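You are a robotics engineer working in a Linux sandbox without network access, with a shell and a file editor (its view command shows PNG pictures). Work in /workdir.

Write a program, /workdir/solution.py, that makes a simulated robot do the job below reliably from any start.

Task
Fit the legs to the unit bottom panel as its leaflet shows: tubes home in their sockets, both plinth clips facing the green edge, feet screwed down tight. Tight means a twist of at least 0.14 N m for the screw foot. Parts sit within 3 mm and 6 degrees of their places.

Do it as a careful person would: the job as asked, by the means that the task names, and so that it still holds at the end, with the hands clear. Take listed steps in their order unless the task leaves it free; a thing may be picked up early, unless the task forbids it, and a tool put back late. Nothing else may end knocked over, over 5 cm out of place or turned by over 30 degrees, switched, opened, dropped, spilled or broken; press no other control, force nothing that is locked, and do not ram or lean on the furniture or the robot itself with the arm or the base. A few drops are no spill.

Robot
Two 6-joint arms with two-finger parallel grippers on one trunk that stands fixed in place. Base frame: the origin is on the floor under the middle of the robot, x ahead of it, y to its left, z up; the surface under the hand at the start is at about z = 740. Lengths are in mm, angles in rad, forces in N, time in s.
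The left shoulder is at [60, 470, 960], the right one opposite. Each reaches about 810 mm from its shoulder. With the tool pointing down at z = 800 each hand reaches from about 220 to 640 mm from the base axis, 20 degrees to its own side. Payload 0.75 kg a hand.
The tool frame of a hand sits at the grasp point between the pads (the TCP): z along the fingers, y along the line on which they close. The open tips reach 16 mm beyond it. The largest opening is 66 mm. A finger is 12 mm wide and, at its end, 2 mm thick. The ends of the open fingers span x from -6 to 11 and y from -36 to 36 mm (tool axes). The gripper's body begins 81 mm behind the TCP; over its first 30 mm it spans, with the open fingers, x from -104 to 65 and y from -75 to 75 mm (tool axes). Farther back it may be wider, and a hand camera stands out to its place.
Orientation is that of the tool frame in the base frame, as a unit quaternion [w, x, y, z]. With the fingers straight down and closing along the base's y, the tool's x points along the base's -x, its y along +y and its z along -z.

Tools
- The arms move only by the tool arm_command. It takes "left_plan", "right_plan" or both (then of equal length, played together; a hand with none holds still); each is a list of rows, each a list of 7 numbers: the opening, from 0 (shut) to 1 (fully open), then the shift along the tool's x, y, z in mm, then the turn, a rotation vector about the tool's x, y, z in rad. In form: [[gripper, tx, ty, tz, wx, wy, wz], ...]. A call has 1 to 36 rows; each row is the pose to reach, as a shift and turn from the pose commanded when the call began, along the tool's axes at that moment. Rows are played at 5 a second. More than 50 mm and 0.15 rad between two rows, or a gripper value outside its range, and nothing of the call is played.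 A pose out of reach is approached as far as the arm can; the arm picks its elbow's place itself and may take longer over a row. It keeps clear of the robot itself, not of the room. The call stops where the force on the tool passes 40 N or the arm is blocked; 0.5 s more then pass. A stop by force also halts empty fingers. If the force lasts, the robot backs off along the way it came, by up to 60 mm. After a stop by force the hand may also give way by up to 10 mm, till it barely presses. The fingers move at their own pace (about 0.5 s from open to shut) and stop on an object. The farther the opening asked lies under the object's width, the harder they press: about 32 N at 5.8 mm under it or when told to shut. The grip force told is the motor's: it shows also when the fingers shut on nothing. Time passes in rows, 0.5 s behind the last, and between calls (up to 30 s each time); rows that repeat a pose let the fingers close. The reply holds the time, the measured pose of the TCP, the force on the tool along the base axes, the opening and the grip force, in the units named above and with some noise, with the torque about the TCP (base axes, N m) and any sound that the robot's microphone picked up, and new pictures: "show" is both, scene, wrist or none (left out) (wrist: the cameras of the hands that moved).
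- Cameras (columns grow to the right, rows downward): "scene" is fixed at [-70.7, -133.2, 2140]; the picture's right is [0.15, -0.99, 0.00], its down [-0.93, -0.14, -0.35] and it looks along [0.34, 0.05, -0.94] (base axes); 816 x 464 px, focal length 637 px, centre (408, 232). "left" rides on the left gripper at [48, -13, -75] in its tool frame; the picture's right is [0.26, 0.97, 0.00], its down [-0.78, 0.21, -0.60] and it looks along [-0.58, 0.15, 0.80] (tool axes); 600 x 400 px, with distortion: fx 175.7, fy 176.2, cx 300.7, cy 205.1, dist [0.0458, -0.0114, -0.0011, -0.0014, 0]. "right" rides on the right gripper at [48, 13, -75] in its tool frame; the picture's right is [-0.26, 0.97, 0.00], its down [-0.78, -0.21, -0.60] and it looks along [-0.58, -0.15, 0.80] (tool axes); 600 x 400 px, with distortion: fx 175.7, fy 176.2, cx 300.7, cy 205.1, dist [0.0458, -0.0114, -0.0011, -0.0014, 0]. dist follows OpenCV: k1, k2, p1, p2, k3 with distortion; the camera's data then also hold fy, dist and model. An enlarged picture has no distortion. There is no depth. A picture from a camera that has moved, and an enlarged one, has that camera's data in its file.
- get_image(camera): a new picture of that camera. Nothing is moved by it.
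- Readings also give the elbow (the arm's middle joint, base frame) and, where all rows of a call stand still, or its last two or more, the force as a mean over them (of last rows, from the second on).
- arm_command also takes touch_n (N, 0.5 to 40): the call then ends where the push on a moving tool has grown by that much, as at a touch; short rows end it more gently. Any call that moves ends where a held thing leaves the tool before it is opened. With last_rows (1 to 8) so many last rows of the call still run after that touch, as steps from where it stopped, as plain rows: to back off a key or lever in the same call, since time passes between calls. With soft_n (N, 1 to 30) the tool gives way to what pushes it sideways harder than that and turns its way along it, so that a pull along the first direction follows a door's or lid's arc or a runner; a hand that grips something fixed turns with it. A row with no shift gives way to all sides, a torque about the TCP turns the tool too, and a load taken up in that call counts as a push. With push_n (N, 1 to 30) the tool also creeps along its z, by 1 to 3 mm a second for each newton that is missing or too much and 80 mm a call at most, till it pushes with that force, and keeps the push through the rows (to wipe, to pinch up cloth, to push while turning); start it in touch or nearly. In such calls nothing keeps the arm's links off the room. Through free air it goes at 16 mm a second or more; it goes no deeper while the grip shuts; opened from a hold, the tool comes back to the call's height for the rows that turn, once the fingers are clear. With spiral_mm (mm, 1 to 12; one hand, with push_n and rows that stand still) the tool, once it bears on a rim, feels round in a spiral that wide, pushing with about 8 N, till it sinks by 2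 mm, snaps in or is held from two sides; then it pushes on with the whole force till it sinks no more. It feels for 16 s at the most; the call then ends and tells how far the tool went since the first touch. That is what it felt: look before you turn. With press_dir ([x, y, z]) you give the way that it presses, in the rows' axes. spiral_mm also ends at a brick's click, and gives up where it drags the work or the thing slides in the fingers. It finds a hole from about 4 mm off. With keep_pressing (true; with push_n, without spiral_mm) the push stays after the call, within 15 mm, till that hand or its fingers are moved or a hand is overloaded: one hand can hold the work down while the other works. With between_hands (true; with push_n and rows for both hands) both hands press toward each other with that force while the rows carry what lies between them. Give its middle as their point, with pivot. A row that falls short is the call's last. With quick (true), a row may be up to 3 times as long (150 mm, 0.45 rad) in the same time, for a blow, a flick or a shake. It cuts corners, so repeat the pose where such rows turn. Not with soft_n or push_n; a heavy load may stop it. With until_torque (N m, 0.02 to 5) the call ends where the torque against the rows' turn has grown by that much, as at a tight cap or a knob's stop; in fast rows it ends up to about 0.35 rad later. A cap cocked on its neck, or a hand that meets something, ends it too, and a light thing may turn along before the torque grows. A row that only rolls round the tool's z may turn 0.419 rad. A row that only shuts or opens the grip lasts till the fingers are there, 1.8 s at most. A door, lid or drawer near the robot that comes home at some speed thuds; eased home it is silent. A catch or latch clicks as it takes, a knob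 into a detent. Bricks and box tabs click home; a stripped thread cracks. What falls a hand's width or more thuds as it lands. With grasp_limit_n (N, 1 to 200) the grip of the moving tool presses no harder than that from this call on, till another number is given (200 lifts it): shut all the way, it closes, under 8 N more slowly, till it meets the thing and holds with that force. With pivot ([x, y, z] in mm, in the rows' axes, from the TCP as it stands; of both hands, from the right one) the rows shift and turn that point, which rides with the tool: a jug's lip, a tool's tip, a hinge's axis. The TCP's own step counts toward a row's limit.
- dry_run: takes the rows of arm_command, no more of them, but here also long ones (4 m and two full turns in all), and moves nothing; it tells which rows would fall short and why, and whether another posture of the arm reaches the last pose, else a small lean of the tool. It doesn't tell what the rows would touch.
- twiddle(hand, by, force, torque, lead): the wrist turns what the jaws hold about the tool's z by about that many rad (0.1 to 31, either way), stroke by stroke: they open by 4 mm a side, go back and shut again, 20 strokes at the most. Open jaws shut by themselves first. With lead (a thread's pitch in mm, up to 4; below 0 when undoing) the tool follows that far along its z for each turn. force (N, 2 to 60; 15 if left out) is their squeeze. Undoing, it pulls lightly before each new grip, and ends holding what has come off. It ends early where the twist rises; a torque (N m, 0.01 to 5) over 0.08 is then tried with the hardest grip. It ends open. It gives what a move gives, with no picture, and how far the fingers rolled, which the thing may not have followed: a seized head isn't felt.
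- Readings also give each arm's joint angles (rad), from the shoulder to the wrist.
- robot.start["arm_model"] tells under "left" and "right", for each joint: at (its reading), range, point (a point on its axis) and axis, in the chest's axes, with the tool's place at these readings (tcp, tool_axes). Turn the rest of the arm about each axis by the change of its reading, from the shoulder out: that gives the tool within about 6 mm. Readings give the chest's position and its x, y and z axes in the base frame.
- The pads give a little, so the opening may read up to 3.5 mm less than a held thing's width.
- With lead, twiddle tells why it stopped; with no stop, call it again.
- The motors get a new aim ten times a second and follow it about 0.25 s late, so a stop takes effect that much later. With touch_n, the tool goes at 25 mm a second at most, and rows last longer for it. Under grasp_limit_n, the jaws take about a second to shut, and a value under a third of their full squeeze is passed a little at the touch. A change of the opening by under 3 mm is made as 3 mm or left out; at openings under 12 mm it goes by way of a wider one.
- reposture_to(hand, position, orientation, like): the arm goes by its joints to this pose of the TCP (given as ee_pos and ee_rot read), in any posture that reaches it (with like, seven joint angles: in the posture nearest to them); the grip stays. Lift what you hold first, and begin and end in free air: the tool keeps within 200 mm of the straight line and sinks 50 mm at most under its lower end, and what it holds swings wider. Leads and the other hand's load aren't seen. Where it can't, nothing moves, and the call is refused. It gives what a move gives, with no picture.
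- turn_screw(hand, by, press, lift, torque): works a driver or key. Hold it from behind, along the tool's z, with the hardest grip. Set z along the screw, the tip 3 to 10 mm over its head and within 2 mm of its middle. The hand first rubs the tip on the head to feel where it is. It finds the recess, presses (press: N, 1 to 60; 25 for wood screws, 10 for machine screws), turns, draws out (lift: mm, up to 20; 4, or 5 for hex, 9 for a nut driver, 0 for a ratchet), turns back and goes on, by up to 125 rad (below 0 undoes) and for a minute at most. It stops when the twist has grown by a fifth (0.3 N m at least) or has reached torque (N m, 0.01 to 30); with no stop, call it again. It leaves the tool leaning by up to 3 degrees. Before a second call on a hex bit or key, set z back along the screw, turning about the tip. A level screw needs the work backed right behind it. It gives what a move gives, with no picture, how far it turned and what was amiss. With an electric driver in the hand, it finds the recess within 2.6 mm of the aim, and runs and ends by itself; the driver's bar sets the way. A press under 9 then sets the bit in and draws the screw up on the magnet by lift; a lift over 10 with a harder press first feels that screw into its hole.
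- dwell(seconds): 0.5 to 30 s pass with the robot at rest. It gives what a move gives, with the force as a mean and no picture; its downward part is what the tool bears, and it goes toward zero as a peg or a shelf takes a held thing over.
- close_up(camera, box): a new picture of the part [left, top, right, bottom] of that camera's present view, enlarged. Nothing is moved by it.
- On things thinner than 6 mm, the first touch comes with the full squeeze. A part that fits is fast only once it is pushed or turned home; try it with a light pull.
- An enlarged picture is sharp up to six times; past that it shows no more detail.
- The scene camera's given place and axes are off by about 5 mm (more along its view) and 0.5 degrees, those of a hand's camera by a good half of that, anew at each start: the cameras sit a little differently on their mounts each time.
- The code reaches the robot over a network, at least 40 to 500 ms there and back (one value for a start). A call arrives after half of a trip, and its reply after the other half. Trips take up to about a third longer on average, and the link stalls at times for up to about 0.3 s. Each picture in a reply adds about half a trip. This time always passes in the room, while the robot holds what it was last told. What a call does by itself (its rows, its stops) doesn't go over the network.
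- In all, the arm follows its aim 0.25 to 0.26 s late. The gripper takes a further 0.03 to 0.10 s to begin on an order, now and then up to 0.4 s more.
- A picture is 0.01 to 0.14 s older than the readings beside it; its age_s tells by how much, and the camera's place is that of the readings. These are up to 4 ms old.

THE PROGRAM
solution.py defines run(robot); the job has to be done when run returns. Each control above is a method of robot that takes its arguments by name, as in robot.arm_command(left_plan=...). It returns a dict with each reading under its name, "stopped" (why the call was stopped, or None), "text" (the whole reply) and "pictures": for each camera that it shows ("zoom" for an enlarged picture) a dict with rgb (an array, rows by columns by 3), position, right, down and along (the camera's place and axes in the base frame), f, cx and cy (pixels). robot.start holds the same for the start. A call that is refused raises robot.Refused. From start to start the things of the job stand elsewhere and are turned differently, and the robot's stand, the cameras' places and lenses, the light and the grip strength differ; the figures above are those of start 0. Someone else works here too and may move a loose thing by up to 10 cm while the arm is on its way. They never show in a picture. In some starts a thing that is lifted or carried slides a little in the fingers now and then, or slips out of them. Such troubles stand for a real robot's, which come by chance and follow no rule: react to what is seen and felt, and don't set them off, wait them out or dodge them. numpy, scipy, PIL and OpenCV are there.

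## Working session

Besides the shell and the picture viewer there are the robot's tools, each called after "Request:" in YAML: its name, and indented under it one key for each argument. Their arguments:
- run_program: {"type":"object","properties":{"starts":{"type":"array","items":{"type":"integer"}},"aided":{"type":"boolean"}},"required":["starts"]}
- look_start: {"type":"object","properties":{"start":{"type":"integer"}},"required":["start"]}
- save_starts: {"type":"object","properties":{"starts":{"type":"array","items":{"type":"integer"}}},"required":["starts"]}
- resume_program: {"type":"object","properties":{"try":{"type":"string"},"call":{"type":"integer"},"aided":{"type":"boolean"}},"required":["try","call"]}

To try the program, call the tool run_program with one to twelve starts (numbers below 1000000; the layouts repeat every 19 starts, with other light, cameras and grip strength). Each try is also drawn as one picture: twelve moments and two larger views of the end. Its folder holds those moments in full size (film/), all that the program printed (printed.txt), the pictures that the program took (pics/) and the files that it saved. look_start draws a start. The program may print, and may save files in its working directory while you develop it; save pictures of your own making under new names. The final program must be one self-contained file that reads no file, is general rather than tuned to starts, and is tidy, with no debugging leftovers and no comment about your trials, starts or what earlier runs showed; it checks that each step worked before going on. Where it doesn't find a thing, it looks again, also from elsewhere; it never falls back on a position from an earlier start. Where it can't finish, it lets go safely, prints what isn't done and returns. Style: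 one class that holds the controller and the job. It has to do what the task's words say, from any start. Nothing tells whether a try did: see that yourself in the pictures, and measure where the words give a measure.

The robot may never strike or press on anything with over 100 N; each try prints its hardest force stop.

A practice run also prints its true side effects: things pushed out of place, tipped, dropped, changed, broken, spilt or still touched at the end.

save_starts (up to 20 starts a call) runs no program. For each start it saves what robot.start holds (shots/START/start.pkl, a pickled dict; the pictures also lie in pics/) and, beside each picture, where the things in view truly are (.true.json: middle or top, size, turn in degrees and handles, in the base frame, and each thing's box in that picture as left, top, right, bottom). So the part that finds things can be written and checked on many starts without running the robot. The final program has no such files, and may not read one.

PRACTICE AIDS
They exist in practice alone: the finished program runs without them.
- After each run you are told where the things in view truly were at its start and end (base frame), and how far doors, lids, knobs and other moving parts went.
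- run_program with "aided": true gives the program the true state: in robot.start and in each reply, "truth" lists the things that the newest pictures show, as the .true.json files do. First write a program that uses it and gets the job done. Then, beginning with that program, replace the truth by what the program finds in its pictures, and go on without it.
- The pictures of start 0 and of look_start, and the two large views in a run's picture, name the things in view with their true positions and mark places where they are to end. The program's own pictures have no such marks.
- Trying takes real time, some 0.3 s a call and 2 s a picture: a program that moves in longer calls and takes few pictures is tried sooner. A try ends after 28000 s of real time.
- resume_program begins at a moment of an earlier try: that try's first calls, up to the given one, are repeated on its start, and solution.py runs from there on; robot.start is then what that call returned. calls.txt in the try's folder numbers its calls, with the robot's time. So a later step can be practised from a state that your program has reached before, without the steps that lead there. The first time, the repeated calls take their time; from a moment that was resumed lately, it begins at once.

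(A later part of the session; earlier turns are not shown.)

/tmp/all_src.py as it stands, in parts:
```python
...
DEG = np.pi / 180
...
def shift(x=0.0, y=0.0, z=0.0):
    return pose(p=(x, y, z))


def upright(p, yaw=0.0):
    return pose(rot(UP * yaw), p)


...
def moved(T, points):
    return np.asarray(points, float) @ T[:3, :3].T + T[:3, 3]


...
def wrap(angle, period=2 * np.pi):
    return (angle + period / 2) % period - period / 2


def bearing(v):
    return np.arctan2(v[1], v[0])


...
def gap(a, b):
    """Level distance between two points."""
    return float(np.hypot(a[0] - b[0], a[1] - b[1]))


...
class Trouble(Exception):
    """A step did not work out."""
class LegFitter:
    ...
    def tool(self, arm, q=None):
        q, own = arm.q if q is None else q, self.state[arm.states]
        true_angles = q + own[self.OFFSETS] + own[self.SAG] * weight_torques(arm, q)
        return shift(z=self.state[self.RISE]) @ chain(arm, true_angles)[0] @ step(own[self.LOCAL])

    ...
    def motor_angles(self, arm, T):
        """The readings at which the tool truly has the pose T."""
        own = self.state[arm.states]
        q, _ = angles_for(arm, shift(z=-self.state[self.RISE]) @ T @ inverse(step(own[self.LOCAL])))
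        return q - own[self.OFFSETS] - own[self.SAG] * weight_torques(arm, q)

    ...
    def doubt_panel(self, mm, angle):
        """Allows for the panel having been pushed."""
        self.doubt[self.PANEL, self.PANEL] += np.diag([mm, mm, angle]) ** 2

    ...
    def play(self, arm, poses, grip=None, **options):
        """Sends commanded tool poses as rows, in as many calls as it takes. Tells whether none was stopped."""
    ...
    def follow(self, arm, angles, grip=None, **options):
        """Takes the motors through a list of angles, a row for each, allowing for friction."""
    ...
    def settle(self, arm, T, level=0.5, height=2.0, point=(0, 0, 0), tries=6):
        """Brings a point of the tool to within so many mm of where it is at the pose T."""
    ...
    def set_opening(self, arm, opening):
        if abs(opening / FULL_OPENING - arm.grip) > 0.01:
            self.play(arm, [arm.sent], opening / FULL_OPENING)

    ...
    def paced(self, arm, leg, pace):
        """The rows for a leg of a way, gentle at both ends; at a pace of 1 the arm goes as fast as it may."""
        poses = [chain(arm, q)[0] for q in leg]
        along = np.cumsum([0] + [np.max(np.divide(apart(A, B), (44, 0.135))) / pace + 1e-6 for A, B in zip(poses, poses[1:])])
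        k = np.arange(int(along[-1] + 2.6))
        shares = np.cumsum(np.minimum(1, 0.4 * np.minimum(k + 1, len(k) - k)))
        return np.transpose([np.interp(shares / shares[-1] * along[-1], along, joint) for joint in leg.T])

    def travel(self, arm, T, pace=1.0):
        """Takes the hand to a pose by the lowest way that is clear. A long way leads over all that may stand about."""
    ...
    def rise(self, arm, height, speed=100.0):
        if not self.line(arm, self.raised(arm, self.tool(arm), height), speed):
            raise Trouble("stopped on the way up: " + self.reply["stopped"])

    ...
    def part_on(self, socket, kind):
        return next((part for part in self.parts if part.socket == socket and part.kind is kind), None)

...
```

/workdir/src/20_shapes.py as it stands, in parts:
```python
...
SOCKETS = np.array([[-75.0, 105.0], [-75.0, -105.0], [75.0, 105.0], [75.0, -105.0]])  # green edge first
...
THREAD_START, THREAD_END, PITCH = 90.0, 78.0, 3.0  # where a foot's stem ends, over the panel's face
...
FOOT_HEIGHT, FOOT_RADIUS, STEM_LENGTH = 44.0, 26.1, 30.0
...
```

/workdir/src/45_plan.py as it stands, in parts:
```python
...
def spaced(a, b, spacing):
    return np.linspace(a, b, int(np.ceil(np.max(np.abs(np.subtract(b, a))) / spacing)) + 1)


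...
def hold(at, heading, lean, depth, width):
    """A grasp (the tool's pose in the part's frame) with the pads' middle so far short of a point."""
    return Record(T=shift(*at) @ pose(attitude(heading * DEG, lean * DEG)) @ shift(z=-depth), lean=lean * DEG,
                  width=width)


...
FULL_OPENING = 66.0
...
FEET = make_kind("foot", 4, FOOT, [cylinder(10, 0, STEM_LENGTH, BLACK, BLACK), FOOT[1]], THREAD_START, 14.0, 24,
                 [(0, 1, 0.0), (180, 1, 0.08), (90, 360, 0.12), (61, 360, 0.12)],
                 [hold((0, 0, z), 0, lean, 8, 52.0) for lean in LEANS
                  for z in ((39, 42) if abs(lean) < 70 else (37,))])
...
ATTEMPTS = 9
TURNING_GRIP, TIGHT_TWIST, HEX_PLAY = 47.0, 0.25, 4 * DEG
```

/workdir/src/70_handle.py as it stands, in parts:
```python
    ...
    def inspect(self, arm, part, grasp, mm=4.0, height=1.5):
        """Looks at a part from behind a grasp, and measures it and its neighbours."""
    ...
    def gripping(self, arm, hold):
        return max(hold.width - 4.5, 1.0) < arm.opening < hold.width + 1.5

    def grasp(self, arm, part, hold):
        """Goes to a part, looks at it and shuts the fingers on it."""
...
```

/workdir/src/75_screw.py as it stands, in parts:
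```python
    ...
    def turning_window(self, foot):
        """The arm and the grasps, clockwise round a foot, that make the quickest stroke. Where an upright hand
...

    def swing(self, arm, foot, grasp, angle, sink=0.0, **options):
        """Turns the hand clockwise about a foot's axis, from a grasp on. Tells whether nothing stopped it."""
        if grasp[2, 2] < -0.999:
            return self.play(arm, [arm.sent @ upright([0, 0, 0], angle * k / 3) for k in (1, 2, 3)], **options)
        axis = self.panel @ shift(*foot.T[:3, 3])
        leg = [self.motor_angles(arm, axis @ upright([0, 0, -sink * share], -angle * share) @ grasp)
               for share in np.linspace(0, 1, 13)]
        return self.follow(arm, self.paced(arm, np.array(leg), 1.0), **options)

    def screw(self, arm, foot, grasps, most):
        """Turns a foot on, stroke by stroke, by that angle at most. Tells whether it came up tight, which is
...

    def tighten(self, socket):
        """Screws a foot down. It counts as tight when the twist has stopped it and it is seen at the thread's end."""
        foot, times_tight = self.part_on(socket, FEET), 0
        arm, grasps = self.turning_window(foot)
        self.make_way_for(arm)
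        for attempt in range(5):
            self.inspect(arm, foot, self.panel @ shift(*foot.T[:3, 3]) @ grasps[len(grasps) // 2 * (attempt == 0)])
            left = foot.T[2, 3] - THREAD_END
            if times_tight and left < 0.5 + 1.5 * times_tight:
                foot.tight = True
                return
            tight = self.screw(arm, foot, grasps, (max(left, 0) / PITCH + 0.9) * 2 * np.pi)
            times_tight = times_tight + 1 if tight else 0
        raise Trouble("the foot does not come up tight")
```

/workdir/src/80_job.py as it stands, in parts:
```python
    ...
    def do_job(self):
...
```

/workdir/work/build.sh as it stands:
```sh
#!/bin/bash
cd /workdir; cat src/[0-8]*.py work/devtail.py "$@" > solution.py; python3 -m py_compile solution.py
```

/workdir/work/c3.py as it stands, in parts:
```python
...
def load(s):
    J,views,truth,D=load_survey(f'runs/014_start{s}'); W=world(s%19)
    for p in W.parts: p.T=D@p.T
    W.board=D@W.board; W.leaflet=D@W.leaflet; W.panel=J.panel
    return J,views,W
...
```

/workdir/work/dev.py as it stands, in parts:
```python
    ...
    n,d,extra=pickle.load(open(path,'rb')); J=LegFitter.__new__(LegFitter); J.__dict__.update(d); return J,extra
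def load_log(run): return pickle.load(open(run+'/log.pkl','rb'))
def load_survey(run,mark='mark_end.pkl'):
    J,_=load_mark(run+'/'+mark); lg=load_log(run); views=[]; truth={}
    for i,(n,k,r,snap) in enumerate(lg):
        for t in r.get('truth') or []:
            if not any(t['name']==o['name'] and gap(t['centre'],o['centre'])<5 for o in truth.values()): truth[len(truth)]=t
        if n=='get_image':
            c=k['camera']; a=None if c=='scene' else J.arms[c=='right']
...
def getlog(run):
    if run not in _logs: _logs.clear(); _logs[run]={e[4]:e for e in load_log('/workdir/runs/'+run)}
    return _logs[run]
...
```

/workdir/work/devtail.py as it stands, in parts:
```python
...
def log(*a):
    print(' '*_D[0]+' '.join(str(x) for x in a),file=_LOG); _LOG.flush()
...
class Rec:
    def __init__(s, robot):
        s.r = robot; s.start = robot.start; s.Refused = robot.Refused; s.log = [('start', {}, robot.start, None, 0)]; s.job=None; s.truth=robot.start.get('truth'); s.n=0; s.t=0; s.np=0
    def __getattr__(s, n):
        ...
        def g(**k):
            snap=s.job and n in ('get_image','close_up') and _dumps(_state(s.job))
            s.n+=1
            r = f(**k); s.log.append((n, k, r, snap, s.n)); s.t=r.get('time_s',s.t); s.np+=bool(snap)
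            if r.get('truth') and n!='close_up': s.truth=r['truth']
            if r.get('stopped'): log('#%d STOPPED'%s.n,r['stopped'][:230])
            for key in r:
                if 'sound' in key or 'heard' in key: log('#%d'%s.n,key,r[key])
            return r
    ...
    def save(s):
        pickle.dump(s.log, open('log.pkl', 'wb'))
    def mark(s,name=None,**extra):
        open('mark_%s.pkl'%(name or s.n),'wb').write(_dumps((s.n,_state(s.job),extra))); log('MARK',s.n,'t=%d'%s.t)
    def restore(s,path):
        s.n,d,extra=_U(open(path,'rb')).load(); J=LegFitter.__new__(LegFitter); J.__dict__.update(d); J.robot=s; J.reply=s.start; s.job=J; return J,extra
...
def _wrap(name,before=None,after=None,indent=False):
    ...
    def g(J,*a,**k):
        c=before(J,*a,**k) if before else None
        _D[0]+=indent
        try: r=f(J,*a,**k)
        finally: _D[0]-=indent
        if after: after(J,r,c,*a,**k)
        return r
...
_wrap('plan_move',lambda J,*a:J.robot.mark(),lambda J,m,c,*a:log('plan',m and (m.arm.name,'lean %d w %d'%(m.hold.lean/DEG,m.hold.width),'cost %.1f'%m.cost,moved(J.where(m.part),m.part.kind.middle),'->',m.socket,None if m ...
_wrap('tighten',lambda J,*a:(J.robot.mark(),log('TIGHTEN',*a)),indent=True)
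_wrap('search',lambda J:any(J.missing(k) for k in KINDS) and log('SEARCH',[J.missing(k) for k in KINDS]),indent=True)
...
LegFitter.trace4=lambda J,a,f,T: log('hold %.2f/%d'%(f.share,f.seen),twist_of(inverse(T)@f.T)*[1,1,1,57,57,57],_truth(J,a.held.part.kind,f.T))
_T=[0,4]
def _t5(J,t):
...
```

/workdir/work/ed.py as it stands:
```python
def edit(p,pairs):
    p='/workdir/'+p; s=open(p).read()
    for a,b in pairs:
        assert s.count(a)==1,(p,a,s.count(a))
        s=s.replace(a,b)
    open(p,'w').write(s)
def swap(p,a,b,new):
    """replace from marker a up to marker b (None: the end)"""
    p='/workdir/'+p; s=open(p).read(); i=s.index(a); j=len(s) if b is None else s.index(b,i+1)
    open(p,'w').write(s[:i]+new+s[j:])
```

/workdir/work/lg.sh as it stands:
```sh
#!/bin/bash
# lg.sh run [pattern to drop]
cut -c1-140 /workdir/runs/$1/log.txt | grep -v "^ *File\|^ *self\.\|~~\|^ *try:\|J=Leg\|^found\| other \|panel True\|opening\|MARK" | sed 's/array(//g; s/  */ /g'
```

Request:
resume_program:
  try: "018_start7"
  call: 259
  aided: true

```text
start 7: the program ran to its end; ended at 561 s after 71 calls; force stops 0; side effects: none; picture: runs/019_start7/film.png
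truly, at the start (base frame, mm): unit bottom panel middle [492.0, 32.0, 773.0], turned -91.0 degrees; leg tube middle [544.0, 429.0, 797.0], turned 92.0 degrees; leg tube middle [714.0, 309.0, 757.0], turned 91.0 degrees; leg tube middle [714.0, 363.0, 757.0], turned 79.0 degrees; leg tube middle [563.0, 255.0, 797.0], turned -91.0 degrees; plinth clip middle [375.0, 437.0, 765.0], turned 37.0 degrees; plinth clip middle [356.0, 272.0, 765.0], turned 31.0 degrees; screw foot middle [610.0, -252.0, 771.0], turned -45.0 degrees; screw foot middle [384.0, -324.0, 772.0], turned -33.0 degrees; screw foot middle [517.0, -194.0, 773.0], turned -91.0 degrees; screw foot middle [536.0, -335.0, 771.0], turned -102.0 degrees; brown mailer right front ear middle [367.0, 835.0, 741.0], turned to -0.0 degrees (shut 90.0, open 0.0); brown mailer right inner wall middle [453.0, 759.0, 741.0], turned to 0.0 degrees (shut 90.0, open 0.0); brown mailer right wall top middle [453.0, 792.0, 741.0], turned to 0.0 degrees (shut 90.0, open 0.0); brown mailer right outer wall middle [453.0, 826.0, 741.0], turned to -0.0 degrees (shut 90.0, open 0.0); unit legs kit board middle [483.0, 32.0, 758.0], turned -91.0 degrees
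truly, at the end (base frame, mm): unit bottom panel middle [492.0, 31.0, 773.0], turned -91.0 degrees; leg tube middle [420.0, 138.0, 823.0], turned 89.0 degrees; leg tube middle [415.0, -73.0, 823.0], turned 29.0 degrees; leg tube middle [565.0, -76.0, 823.0], turned -152.0 degrees; leg tube middle [570.0, 134.0, 823.0], turned -88.0 degrees; plinth clip middle [410.0, 137.0, 813.0], turned -89.0 degrees; plinth clip middle [406.0, -73.0, 813.0], turned -91.0 degrees; screw foot middle [610.0, -252.0, 771.0], turned -45.0 degrees; screw foot middle [570.0, 134.0, 867.0], turned -77.0 degrees; screw foot middle [517.0, -194.0, 773.0], turned -91.0 degrees; screw foot middle [536.0, -335.0, 771.0], turned -102.0 degrees; unit legs kit board middle [483.0, 32.0, 758.0], turned -91.0 degrees; unit legs leaflet middle [789.0, -13.0, 873.0], turned -98.0 degrees
truly, parts that move: brown mailer right front ear turns from 90 (shut) to 0 (open) degrees: -0 at the start, -0 to -0 on the way, -0 at the end; brown mailer right inner wall turns from 90 (shut) to 0 (open) degrees: 0 at the start, 0 to 0 on the way, 0 at the end; brown mailer right wall top turns from 90 (shut) to 0 (open) degrees: 0 at the start, 0 to 0 on the way, 0 at the end; brown mailer right outer wall turns from 90 (shut) to 0 (open) degrees: -0 at the start, -0 to -0 on the way, -0 at the end; brown mailer right back ear turns from 90 (shut) to 0 (open) degrees: 0 at the start, 0 to 0 on the way, 0 at the end
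```

```bash
cd /workdir; r=$(ls runs | tail -1); echo $r; grep -v "opening\|MARK\|settle\|stroke 125" runs/$r/log.txt | cut -c1-200 | head -40
```

```text
019_start7
TIGHTEN 2
 window left lean 25 130
 #262 panel True 0.93 0.94/507 [-0.   0.2 -0.2  0.   0.1 -0. ]
 refit foot 0.78 0.90/293 [ 0.6  1.3 -2.4 -0.2  0.1  0. ] err[-1.2 -0.1 -0. ] tilt 0/0
 #312 STOPPED stopped in row 11 (left hand): the torque grew by the amount asked; the commanded pose is now the measured one
 #312 stroke 70 False F [ 4.  -2.4  2.7] M [ 2. 17. -3.] t 531.8
 #317 STOPPED stopped in row 3 (left hand): the torque grew by the amount asked; the commanded pose is now the measured one
 #317 stroke 2 False F [-7.8  7.8 -2.3] M [-18. -12.  -4.] t 538.8
 #322 panel True 0.91 0.93/247 [ 0.3 -0.4  0.1 -0.1  0.1 -0.2]
 refit foot 0.47 0.76/287 [-0.5  0.  -0.1  0.2  0.1  0. ] err[-0.9  1.1 -0.1] tilt 0/0
window left lean 25 120
X undo 0.14 free 43.9 [ -4.  -6. -30.] [-4.  2. -9.] [-7.9  5.7 -0.2]
END calls 330 pics 4 t 560.7 cpu 2
```

```bash
cd /workdir && ls runs | grep "^01[0-3]"; ls runs/013_start14; cut -c1-170 runs/013_start14/log.txt | tail -48
```

```text
010_start14
011_start14
012_start14
013_start14
calls.txt
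film
film.png
log.pkl
log.txt
mark_s0.pkl
mark_s1.pkl
mark_s2.pkl
mark_s3.pkl
mark_s4.pkl
mark_s5.pkl
pics
printed.txt
solution.py
#146 turn t 197.9 miss None lag [  2  20   4   1   8 -13] way [-1  1 -1  1 -1 -1] F [-2.1 -4.4  1.9] M [0.1 0.1 1.2] o 49.9
#147 turn t 200.6 miss None lag [  5  20   5   4  10 -19] way [-1  1 -1  1 -1 -1] F [-2.3 -2.8 -0.5] M [-3.   1.9  1.7] o 49.9
  q6 2.457
   truth screw foot [267.0, -2.0, 868.0] 28.0 2
   truth leg tube [267.0, -1.0, 824.0] 58.0 1
MARK s4 148
   #152 STOPPED stopped in row 4 (right hand): the torque grew by the amount asked; the commanded pose is now the measured one
#152 turn t 209.1 miss None lag [0 0 0 0 0 0] way [ 1 -1  1 -1 -1 -1] F [-1.3 -1.1  0.3] M [ 1.1 -0.9 -0.8] o 49.9
#152 turn t 209.1 miss None lag [0 0 0 0 0 0] way [ 1 -1  1 -1 -1 -1] F [-1.3 -1.1  0.3] M [ 1.1 -0.9 -0.8] o 49.9
  q6 -2.046
   truth screw foot [265.0, -1.0, 867.0] 10.0 0
   truth leg tube [266.0, 0.0, 823.0] 61.0 1
MARK s5 153
  q6 -2.009 lag -0.013 [13. -8.  9.]
  q6 -1.969 lag -0.023 [-26.   9.  31.]
   truth screw foot [266.0, 0.0, 867.0] 5.0 1
   truth leg tube [266.0, 0.0, 823.0] 57.0 1
   truth unit bottom panel [371.0, 75.0, 773.0] 0.0 0
  q6 -1.932 lag -0.036 [ 2.  5. 82.]
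  q6 -1.885 lag -0.039 [-39.   7.  87.]
   truth screw foot [266.0, 0.0, 867.0] 3.0 0
   truth leg tube [266.0, 0.0, 823.0] 54.0 0
   truth unit bottom panel [371.0, 75.0, 773.0] 0.0 0
  q6 -1.834 lag -0.038 [ 7.  1. 96.]
  q6 -1.792 lag -0.046 [ -2.  11. 106.]
   truth screw foot [266.0, 0.0, 867.0] 2.0 0
   truth leg tube [266.0, 0.0, 823.0] 54.0 0
   truth unit bottom panel [371.0, 75.0, 773.0] 0.0 0
  q6 -1.742 lag -0.046 [ -7.  16. 106.]
  q6 -1.681 lag -0.035 [ 5.  4. 74.]
   truth screw foot [266.0, 0.0, 867.0] 3.0 0
   truth leg tube [266.0, 0.0, 823.0] 55.0 0
   truth unit bottom panel [371.0, 75.0, 773.0] 0.0 0
  q6 -1.630 lag -0.034 [ 2.  5. 70.]
  q6 -1.585 lag -0.039 [ 8.  6. 75.]
   truth screw foot [266.0, 0.0, 867.0] 3.0 0
   truth leg tube [266.0, 0.0, 823.0] 54.0 0
   truth unit bottom panel [371.0, 75.0, 773.0] 0.0 0
  q6 -1.538 lag -0.042 [10.  6. 88.]
  q6 -1.487 lag -0.041 [ 10.  12. 112.]
   truth screw foot [265.0, 1.0, 867.0] 2.0 0
   truth leg tube [265.0, 1.0, 823.0] 53.0 0
   truth unit bottom panel [370.0, 75.0, 773.0] 0.0 0
  q6 -1.419 lag -0.023 [ 5. -2. 44.]
  q6 -1.374 lag -0.028 [-10.  -3.  60.]
   truth screw foot [264.0, 3.0, 867.0] 4.0 1
   truth leg tube [264.0, 2.0, 823.0] 55.0 1
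   truth unit bottom panel [370.0, 76.0, 773.0] 0.0 0
```

```bash
cd /workdir && python3 - <<'E'
exec(open('/workdir/work/dev.py').read())
lg=getlog('018_start1'); out=[]
for n,e in lg.items():
    if e[0]=='get_image' and 185<n<700:
        th=e[2]['truth']; f=[t for t in th if t['name']=='screw foot' and t['centre'][2]>850]; t=[t for t in th if t['name']=='leg tube' and gap(t['centre'],[480,251])<9]
        if f and t: out.append('%d:%s/%s/%d'%(n,f[0]['yaw'],t[0]['yaw'],wrap(f[0]['yaw']-t[0]['yaw'],360)))
print(' '.join(out)); print(f[0])
for n in range(231,256):
    e=lg[n]
    if e[0]=='arm_command': print(n,len(e[1]['left_plan']),np.round(e[1]['left_plan'][-1],2),'q6 %.1f'%(e[2]['left_joint angles'][6]/DEG),e[2]['left_wrist_torque'][2],e[2]['left_opening'],e[2]['left_finger_force'],(e[2]['stopped'] or '')[:16])
E
```

```text
186:11.0/-90.0/101 189:11.0/-90.0/101 241:31.0/-87.0/118 256:22.0/-90.0/112 271:26.0/-87.0/113 296:25.0/-86.0/111 310:27.0/-87.0/114 312:27.0/-87.0/114 327:24.0/-86.0/110 339:28.0/-87.0/115 353:23.0/-90.0/113 367:25.0/-87.0/112 383:27.0/-87.0/114 385:27.0/-87.0/114 402:25.0/-87.0/112 414:32.0/-87.0/119 429:25.0/-87.0/112 444:30.0/-86.0/116 461:30.0/-86.0/116 463:30.0/-86.0/116 477:27.0/-87.0/114 490:30.0/-86.0/116 504:23.0/-87.0/110 518:24.0/-87.0/111 534:29.0/-87.0/116 536:29.0/-87.0/116 553:27.0/-87.0/114 566:28.0/-87.0/115 581:33.0/-87.0/120 597:31.0/-87.0/118 611:29.0/-87.0/116 613:29.0/-87.0/116 628:29.0/-86.0/115 642:31.0/-87.0/118 655:25.0/-87.0/112 669:27.0/-87.0/114 684:27.0/-86.0/113 686:27.0/-86.0/113
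{'name': 'screw foot', 'centre': [480.0, 250.0, 867.0], 'size': [52.0, 52.0, 44.0], 'yaw': 27.0, 'tilt': 0, 'foot_top_z': [845.0, 889.0]}
231 1 [ 1.   -2.37 -1.42  2.59  0.01 -0.01  0.01] q6 170.0 0.07 65.7 0.1 
232 1 [0.71 0.   0.   0.   0.   0.   0.  ] q6 170.0 -0.03 50.9 16.8 
233 6 [ 0.71  0.    0.    0.   -0.    0.    2.34] q6 46.9 -0.06 50.5 16.4 stopped in row 6
234 1 [1. 0. 0. 0. 0. 0. 0.] q6 47.1 0.03 65.7 0.0 
235 6 [ 1.    0.    0.    0.   -0.   -0.   -2.14] q6 169.6 -0.08 65.7 0.0 
236 1 [0.71 0.   0.   0.   0.   0.   0.  ] q6 170.0 0.02 50.2 16.4 
237 6 [0.71 0.   0.   0.   0.   0.   2.34] q6 155.2 -0.19 50.2 16.7 stopped in row 3
238 3 [ 0.71  0.    0.    0.   -0.   -0.   -0.07] q6 160.3 -0.23 50.2 16.3 
239 1 [1. 0. 0. 0. 0. 0. 0.] q6 160.6 -0.07 66.1 0.0 
240 5 [   1.      4.98   -0.55 -104.76    0.      0.04   -0.2 ] q6 171.6 -0.1 66.1 0.1 
243 7 [  1.    -5.29   0.58 100.34   0.    -0.03   0.03] q6 171.4 0.1 66.1 0.1 
244 1 [ 1.   -3.88  2.87  9.15 -0.01 -0.02  0.02] q6 169.5 0.03 66.1 0.1 
245 1 [ 1.    0.38 -2.4   0.66  0.01  0.   -0.01] q6 170.4 -0.06 66.1 0.0 
246 1 [0.71 0.   0.   0.   0.   0.   0.  ] q6 170.4 0.0 50.5 18.4 
247 6 [ 0.71  0.    0.    0.    0.   -0.    2.34] q6 139.7 -0.29 50.9 16.3 stopped in row 3
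248 1 [1. 0. 0. 0. 0. 0. 0.] q6 140.7 -0.05 65.7 0.2 
249 3 [ 1.    0.    0.    0.    0.   -0.   -0.53] q6 171.2 -0.02 65.7 0.1 
250 1 [ 1.    3.92  0.43 -3.41 -0.    0.01  0.02] q6 170.4 0.03 65.7 0.0 
251 1 [0.71 0.   0.   0.   0.   0.   0.  ] q6 170.2 -0.08 50.2 15.9 
252 6 [ 0.71  0.    0.    0.   -0.   -0.    2.34] q6 151.6 -0.26 50.2 15.7 stopped in row 3
253 3 [ 0.71  0.    0.    0.    0.   -0.   -0.07] q6 155.7 -0.25 50.2 15.5 
254 1 [1. 0. 0. 0. 0. 0. 0.] q6 156.4 -0.09 66.1 0.0 
255 5 [  1.    -0.23  -4.4  -92.93   0.     0.01  -0.25] q6 169.7 -0.05 66.1 0.1 
```

```bash
cd /workdir && cat > work/x2.py <<'E'

def experiment(rb):
    J,_=rb.restore(MARK)
    foot=J.part_on(2,FEET); arm,grasps=J.turning_window(foot)
    J.inspect(arm, foot, J.panel @ shift(*foot.T[:3, 3]) @ grasps[len(grasps) // 2])
    J.screw(arm,foot,grasps,1300*DEG)
    T=J.panel@shift(*foot.T[:3,3])@grasps[0]
    J.settle(arm,T,1.5,1.5,tries=2); J.set_opening(arm,TURNING_GRIP)
    def show(tag):
        m=arm.torque[2]; J.robot.get_image(camera='scene'); th=rb.truth
        f=[t for t in th if t['name']=='screw foot' and t['centre'][2]>850]; t=[t for t in th if t['name']=='leg tube' and gap(t['centre'],[480,251])<9]
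        log('X',tag,'hand %.1f'%(bearing(J.tool(arm)[:3,1])/DEG),'M %d'%(m*100),*(('tube',t[0]['yaw'],'thread %d'%wrap(f[0]['yaw']-t[0]['yaw'],360),f[0]['centre'][2]) if f and t else ()))
    def turn(a):
        J.play(arm,[arm.sent@upright([0,0,0],a*DEG*k/3) for k in (1,2,3)])
    show('start'); turn(70); show('fwd'); rb.mark('a')
    for k in range(24):
        turn(4); show('fwd')
        if arm.torque[2]>0.55: break
    for k in range(14):
        turn(-4); show('back')
    for speed in (2,5,10):
        J.play(arm,[arm.sent@upright([0,0,0],speed*DEG*k) for k in range(1,min(36,int(120/speed)))],until_torque=0.25); show('until %d %s'%(speed,bool(J.reply['stopped'])))
        if speed<10: turn(-45); show('undone')
    J.set_opening(arm,FULL_OPENING); show('open'); J.rise(arm,40)
MARK='/workdir/runs/018_start1/mark_187.pkl'
E
work/build.sh work/x2.py
```

```text
(no output)
```

Request:
resume_program:
  try: "018_start1"
  call: 187
  aided: true

```text
start 1: the program ran to its end; ended at 421 s after 112 calls; force stops 0; side effects: none; picture: runs/020_start1/film.png
truly, at the start (base frame, mm): unit bottom panel middle [404.0, 145.0, 773.0], turned -90.0 degrees; leg tube middle [305.0, 421.0, 797.0], turned -87.0 degrees; leg tube middle [521.0, 530.0, 797.0], turned -126.0 degrees; leg tube middle [250.0, 385.0, 797.0], turned -99.0 degrees; leg tube middle [608.0, 464.0, 757.0], turned -88.0 degrees; plinth clip middle [348.0, 544.0, 765.0], turned -74.0 degrees; plinth clip middle [425.0, 515.0, 765.0], turned -69.0 degrees; screw foot middle [293.0, -246.0, 771.0], turned 113.0 degrees; screw foot middle [441.0, -249.0, 771.0], turned -174.0 degrees; screw foot middle [261.0, -77.0, 771.0], turned 11.0 degrees; screw foot middle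 [525.0, -118.0, 771.0], turned -78.0 degrees; unit legs kit board middle [395.0, 145.0, 758.0], turned -90.0 degrees; unit legs leaflet middle [664.0, 178.0, 873.0], turned -92.0 degrees
truly, at the end (base frame, mm): unit bottom panel middle [404.0, 145.0, 773.0], turned -90.0 degrees; leg tube middle [480.0, 250.0, 823.0], turned -91.0 degrees; leg tube middle [330.0, 40.0, 823.0], turned -150.0 degrees; leg tube middle [480.0, 40.0, 823.0], turned -90.0 degrees; plinth clip middle [319.0, 40.0, 813.0], turned -90.0 degrees; screw foot middle [293.0, -246.0, 771.0], turned 113.0 degrees; screw foot middle [441.0, -249.0, 771.0], turned -175.0 degrees; screw foot middle [480.0, 250.0, 867.0], turned 10.0 degrees; screw foot middle [525.0, -118.0, 771.0], turned -78.0 degrees; unit legs leaflet middle [664.0, 178.0, 873.0], turned -92.0 degrees; unit legs kit board middle [395.0, 145.0, 758.0], turned -90.0 degrees
truly, parts that move: brown mailer right inner wall turns from 90 (shut) to 0 (open) degrees: 0 at the start, 0 to 0 on the way, 0 at the end; brown mailer right wall top turns from 90 (shut) to 0 (open) degrees: 0 at the start, 0 to 0 on the way, 0 at the end; brown mailer right outer wall turns from 90 (shut) to 0 (open) degrees: -0 at the start, -0 to -0 on the way, -0 at the end
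```

```bash
cd /workdir; r=$(ls runs | tail -1); echo $r; grep  "X\|stroke\|Error" runs/$r/log.txt | cut -c1-200 | head -60
```

```text
020_start1
#197 stroke 335 True F [2.  0.1 0.9] M [ 4. 10. 10.] t 313.9
#206 stroke 335 True F [-1.1  0.6  0. ] M [-5.  7. 10.] t 327.0
#216 stroke 335 True F [0.1 0.2 1.2] M [  1. -10.  11.] t 341.0
#226 stroke 335 True F [-2.   2.1  0.4] M [11. -1.  3.] t 354.2
X start hand -130.0 M -4 tube -92.0 thread -152 868.0
X fwd hand 160.7 M 10 tube -94.0 thread 140 867.0
X fwd hand 156.6 M 14 tube -94.0 thread 136 867.0
X fwd hand 152.6 M 11 tube -94.0 thread 132 867.0
X fwd hand 148.3 M 8 tube -94.0 thread 128 867.0
X fwd hand 144.4 M 11 tube -94.0 thread 124 867.0
X fwd hand 140.7 M 22 tube -94.0 thread 120 867.0
X fwd hand 136.8 M 23 tube -94.0 thread 116 867.0
X fwd hand 132.7 M 25 tube -94.0 thread 112 867.0
X fwd hand 128.8 M 34 tube -94.0 thread 109 867.0
X fwd hand 125.1 M 32 tube -94.0 thread 105 867.0
X fwd hand 120.8 M 39 tube -94.0 thread 100 867.0
X fwd hand 117.4 M 56 tube -95.0 thread 101 867.0
X back hand 119.6 M -6 tube -92.0 thread 100 867.0
X back hand 123.8 M -4 tube -88.0 thread 100 867.0
X back hand 126.6 M -36 tube -86.0 thread 101 867.0
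X back hand 130.8 M -35 tube -86.0 thread 105 867.0
X back hand 134.9 M -34 tube -86.0 thread 110 867.0
X back hand 138.8 M -28 tube -86.0 thread 113 867.0
X back hand 143.0 M -25 tube -86.0 thread 118 867.0
X back hand 147.1 M -21 tube -86.0 thread 122 867.0
X back hand 151.3 M -15 tube -86.0 thread 126 867.0
X back hand 155.7 M -8 tube -86.0 thread 130 867.0
X back hand 159.3 M -10 tube -86.0 thread 134 867.0
X back hand 163.4 M -11 tube -86.0 thread 138 867.0
X back hand 167.5 M -11 tube -86.0 thread 142 867.0
X back hand 171.4 M -14 tube -86.0 thread 146 867.0
X until 2 True hand 117.4 M -5 tube -94.0 thread 101 867.0
X undone hand 162.4 M -5 tube -86.0 thread 138 867.0
X until 5 True hand 116.4 M -3 tube -93.0 thread 101 867.0
X undone hand 161.0 M -7 tube -86.0 thread 138 867.0
X until 10 True hand 113.3 M -4 tube -91.0 thread 101 867.0
X open hand 113.7 M -6 tube -91.0 thread 101 867.0
```

```bash
cd /workdir
python3 - <<'E'
exec(open('/workdir/work/ed.py').read())
swap('src/75_screw.py','    def swing(','    def tighten(','''    def swing(self, arm, foot, grasp, angle, sink=0.0, stride=0.4, **options):
        """Turns the hand clockwise about a foot's axis, from a grasp on, by so much a row at most.
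        Tells whether nothing stopped it."""
        if grasp[2, 2] < -0.999:
            return self.play(arm, [arm.sent @ upright([0, 0, 0], a) for a in spaced(0, angle, stride)[1:]], **options)
        axis = self.panel @ shift(*foot.T[:3, 3])
        leg = [self.motor_angles(arm, axis @ upright([0, 0, -sink * share], -angle * share) @ grasp)
               for share in np.linspace(0, 1, 13)]
        return self.follow(arm, self.paced(arm, np.array(leg), min(1.0, stride / 0.135)), **options)

    def screw(self, arm, foot, grasps, most):
        """Turns a foot on, stroke by stroke, by about that angle at most, and tells whether it came up tight.
        A quick stroke that is stopped springs back and undoes a little, so slow ones with the hardest grip follow."""
        window, turned, slow_until = (len(grasps) - 1) * 5 * DEG, 0.0, 0.0
        self.set_opening(arm, FULL_OPENING)
        self.travel(arm, self.panel @ shift(*foot.T[:3, 3]) @ grasps[0], 0.5)
        while turned < max(most, slow_until):
            slow = turned < slow_until
            angle = min(window, SLOW_TURN) if slow else window
            sink = min(angle * PITCH / (2 * np.pi), foot.T[2, 3] - THREAD_END)
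            self.settle(arm, self.panel @ shift(*foot.T[:3, 3]) @ grasps[0], 1.5, 1.5, tries=2)
            self.set_opening(arm, 0 if slow else TURNING_GRIP)
            if not self.gripping(arm, hold((0, 0, 0), 0, 0, 0, 2 * FOOT_RADIUS)):
                raise Trouble("the fingers missed the foot")
            before = bearing(self.tool(arm)[:3, 1])
            free = self.swing(arm, foot, grasps[0], angle, sink, 3 * DEG if slow else 0.4,
                              until_torque=TIGHT_TWIST if slow else RISING_TWIST)
            twisted = not free and "torque" in self.reply["stopped"]
            if not free:
                angle = (before - bearing(self.tool(arm)[:3, 1]) + 0.2) % (2 * np.pi) - 0.2
                slow_until = turned + angle + SLOW_TURN
            turned += max(angle, 5 * DEG)
            self.trace2(arm, angle, free)
            foot.T[2, 3] = max(THREAD_END, foot.T[2, 3] - angle * PITCH / (2 * np.pi))
            self.set_opening(arm, FULL_OPENING)
            if slow and not free:
                return twisted
            if not self.swing(arm, foot, upright([0, 0, 0], -angle) @ grasps[0], -angle):
                raise Trouble("stopped between two strokes: " + self.reply["stopped"])
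        return False

''')
edit('src/75_screw.py',[('''            times_tight = times_tight + 1 if tight else 0''','''            times_tight = times_tight + 1 if tight else 0
            self.doubt_panel(3.0, 0.02)'''),('self.gripping(arm, hold((0, 0, 0), 0, 0, 0, 2 * FOOT_RADIUS))','self.gripping(arm, FEET.holds[0])')])
edit('src/45_plan.py',[('TURNING_GRIP, TIGHT_TWIST, HEX_PLAY = 47.0, 0.25, 4 * DEG','TURNING_GRIP, SLOW_TURN = 47.0, 70 * DEG\nRISING_TWIST, TIGHT_TWIST = 0.25, 0.4')])
edit('work/devtail.py',[("_wrap('tighten',lambda J,*a:(J.robot.mark(),log('TIGHTEN',*a)),indent=True)","""def _thread(J,s):
    th=J.robot.truth
    if not th: return None
    at=moved(J.panel,[*SOCKETS[s],0]); g=lambda n:[t for t in th if t['name']==n and gap(t['centre'],at)<16]
    return g('screw foot')[0]['yaw']-g('leg tube')[0]['yaw'] if g('screw foot') and g('leg tube') else None
_TH={}
def _t0(J,s): J.robot.mark(); log('TIGHTEN',s); _TH.setdefault(s,_thread(J,s))
_wrap('tighten',_t0,lambda J,r,c,s:log('thread',None if _TH[s] is None or _thread(J,s) is None else wrap(_thread(J,s)-_TH[s],360),'left %.1f'%(J.part_on(s,FEET).T[2,3]-THREAD_END)),indent=True)""")])
E
cat > work/x3.py <<'E'

def experiment(rb):
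    J,_=rb.restore(MARK); J.do_job()
E
python3 - <<'E'
exec(open('/workdir/work/dev.py').read())
import re
for run in ('019_start7','016_start0','016_start13','016_start14'):
    lg=getlog(run); first={}; last={}
    for n,e in lg.items():
        if e[0]=='get_image':
            th=e[2]['truth']
            for f in [t for t in th if t['name']=='screw foot' and 860<t['centre'][2]<882]:
                t=[t for t in th if t['name']=='leg tube' and gap(t['centre'],f['centre'])<6]
                if t: k=tuple(np.round(np.array(f['centre'][:2])/75).astype(int)); first.setdefault(k,f['yaw']-t[0]['yaw']); last[k]=f['yaw']-t[0]['yaw']
    print(run,[wrap(last[k]-first[k],360) for k in first])
E
echo "MARK='/workdir/runs/018_start7/mark_259.pkl'" > /tmp/m.py; work/build.sh work/x3.py /tmp/m.py
```

```text
019_start7 [0.0]
016_start0 [0.0, 15.0, 3.0, 17.0]
016_start13 [9.0, 11.0, 0.0, 8.0]
016_start14 [18.0, 11.0, 0.0, 9.0]
```

Request:
resume_program:
  try: "018_start7"
  call: 259
  aided: true

```text
start 7: the program ran to its end; ended at 972 s after 308 calls; force stops 0; side effects: none; picture: runs/021_start7/film.png
truly, at the start (base frame, mm): unit bottom panel middle [492.0, 32.0, 773.0], turned -91.0 degrees; leg tube middle [544.0, 429.0, 797.0], turned 92.0 degrees; leg tube middle [714.0, 309.0, 757.0], turned 91.0 degrees; leg tube middle [714.0, 363.0, 757.0], turned 79.0 degrees; leg tube middle [563.0, 255.0, 797.0], turned -91.0 degrees; plinth clip middle [375.0, 437.0, 765.0], turned 37.0 degrees; plinth clip middle [356.0, 272.0, 765.0], turned 31.0 degrees; screw foot middle [610.0, -252.0, 771.0], turned -45.0 degrees; screw foot middle [384.0, -324.0, 772.0], turned -33.0 degrees; screw foot middle [517.0, -194.0, 773.0], turned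 -91.0 degrees; screw foot middle [536.0, -335.0, 771.0], turned -102.0 degrees; brown mailer right front ear middle [367.0, 835.0, 741.0], turned to -0.0 degrees (shut 90.0, open 0.0); brown mailer right inner wall middle [453.0, 759.0, 741.0], turned to 0.0 degrees (shut 90.0, open 0.0); brown mailer right wall top middle [453.0, 792.0, 741.0], turned to 0.0 degrees (shut 90.0, open 0.0); brown mailer right outer wall middle [453.0, 826.0, 741.0], turned to -0.0 degrees (shut 90.0, open 0.0); unit legs kit board middle [483.0, 32.0, 758.0], turned -91.0 degrees
truly, at the end (base frame, mm): unit bottom panel middle [491.0, 31.0, 773.0], turned -92.0 degrees; leg tube middle [414.0, -72.0, 823.0], turned 25.0 degrees; leg tube middle [564.0, -76.0, 823.0], turned -154.0 degrees; leg tube middle [570.0, 134.0, 823.0], turned -95.0 degrees; plinth clip middle [410.0, 137.0, 813.0], turned -89.0 degrees; plinth clip middle [405.0, -72.0, 813.0], turned -89.0 degrees; screw foot middle [564.0, -76.0, 867.0], turned -3.0 degrees; screw foot middle [570.0, 134.0, 867.0], turned -127.0 degrees; screw foot middle [414.0, -72.0, 867.0], turned -96.0 degrees; screw foot middle [420.0, 138.0, 867.0], turned -121.0 degrees; brown mailer right inner wall middle [453.0, 759.0, 741.0], turned to 0.0 degrees (shut 90.0, open 0.0); wax tin middle [580.0, 685.0, 749.0], turned -90.0 degrees
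truly, parts that move: brown mailer right front ear turns from 90 (shut) to 0 (open) degrees: -0 at the start, -0 to -0 on the way, -0 at the end; brown mailer right inner wall turns from 90 (shut) to 0 (open) degrees: 0 at the start, 0 to 0 on the way, 0 at the end; brown mailer right wall top turns from 90 (shut) to 0 (open) degrees: 0 at the start, 0 to 0 on the way, 0 at the end; brown mailer right outer wall turns from 90 (shut) to 0 (open) degrees: -0 at the start, -0 to -0 on the way, -0 at the end
```

```bash
cd /workdir; r=$(ls runs | tail -1); echo $r; work/lg.sh $r | grep "TROUBLE\|window\|lower\|SEARCH\|END\|seated\|thread\|stroke.*False\|Error" | cut -c1-110 | head -60
```

```text
021_start7
 window left lean 25 130
 #310 stroke 72 False F [ 4.8 -3.4 3.5] M [ 8. 21. -8.] t 528.3
 #315 stroke 9 False F [-7.2 7. -3.8] M [ -5. -26. 11.] t 536.7
thread 0.0 left 0.0
 #338 lower True foot [0.2 0.1 0.5 0.2] F [0.3 1.4 3.2]
 seated foot True [ 0.3 -0.4 0.8] yaw -15.0
 window left lean 0 340
 #386 stroke 116 False F [ 1.4 -1. 0.1] M [ 0. 11. -32.] t 647.9
 #391 stroke 9 False F [ 0.9 -0.7 1.5] M [14. 5. 7.] t 654.5
thread 0.0 left -0.1
 #415 lower True foot [-0.9 -0.2 -0.2 0.2] F [3.3 2.8 5.1]
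 seated foot True [0.1 0. 0.2] yaw 45.0
 window right lean 40 110
 #480 stroke 103 False F [5.8 6.6 3.8] M [-5. 15. 8.] t 844.9
 #485 stroke 3 False F [-7.8 -4.6 -2.4] M [ 16. -14. -3.] t 853.1
thread 0.0 left 0.0
 #508 lower True foot [ 0.1 0.6 -0.3 0.4] F [-0.3 -1.1 3.7]
 seated foot True [ 1.5 1.1 -0.2] yaw -0.0
 window right lean 0 340
 #555 stroke 117 False F [-2.2 -1.4 -0.1] M [ 5. -8. -32.] t 954.4
 #561 stroke 8 False F [-2.5 -2.4 0.5] M [11. 1. -2.] t 961.7
thread -1.0 left 0.6
END calls 567 pics 40 t 972.4 cpu 14
```

```bash
cd /workdir && python3 - <<'E'
exec(open('/workdir/work/ed.py').read())
edit('work/devtail.py',[("s.log = [('start', {}, robot.start, None, 0)];","s.file=open('log.pkl','wb'); pickle.dump(('start', {}, robot.start, None, 0),s.file);"),
("s.log.append((n, k, r, snap, s.n));","pickle.dump((n, k, r, snap, s.n),s.file);"),
("        pickle.dump(s.log, open('log.pkl', 'wb'))","        s.file.close()"),("_T=[0,4]","_T=[0,6]")])
edit('work/dev.py',[("def load_log(run): return pickle.load(open(run+'/log.pkl','rb'))","""def load_log(run):
    f=open(run+'/log.pkl','rb'); out=[]
    while f.peek(1):
        e=pickle.load(f)
        if isinstance(e,list): return e
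        out.append(e)
    return out""")])
E
cat > work/sum.sh <<'E'
#!/bin/bash
# sum.sh 022: one line per start + troubles
cd /workdir/runs; for r in $(ls -d $1_* | sort -V); do f=$r/log.txt
echo "$r $(grep END $f | cut -d' ' -f3,7,9) miss:$(grep -c 'lower False' $f) search:$(grep -c SEARCH $f) thread:$(grep thread $f | awk '{printf "%s/%s ",$2,$4}') clip:$(grep 'seated clip' $f | awk '{printf "%s ",$NF}')"
grep "TROUBLE\|Error" $f | cut -c1-110 | sed 's/^ */   /' | head -7; done
E
chmod +x work/sum.sh; work/build.sh; rm -rf snap/*; cp -r src snap/
```

```text
(no output)
```

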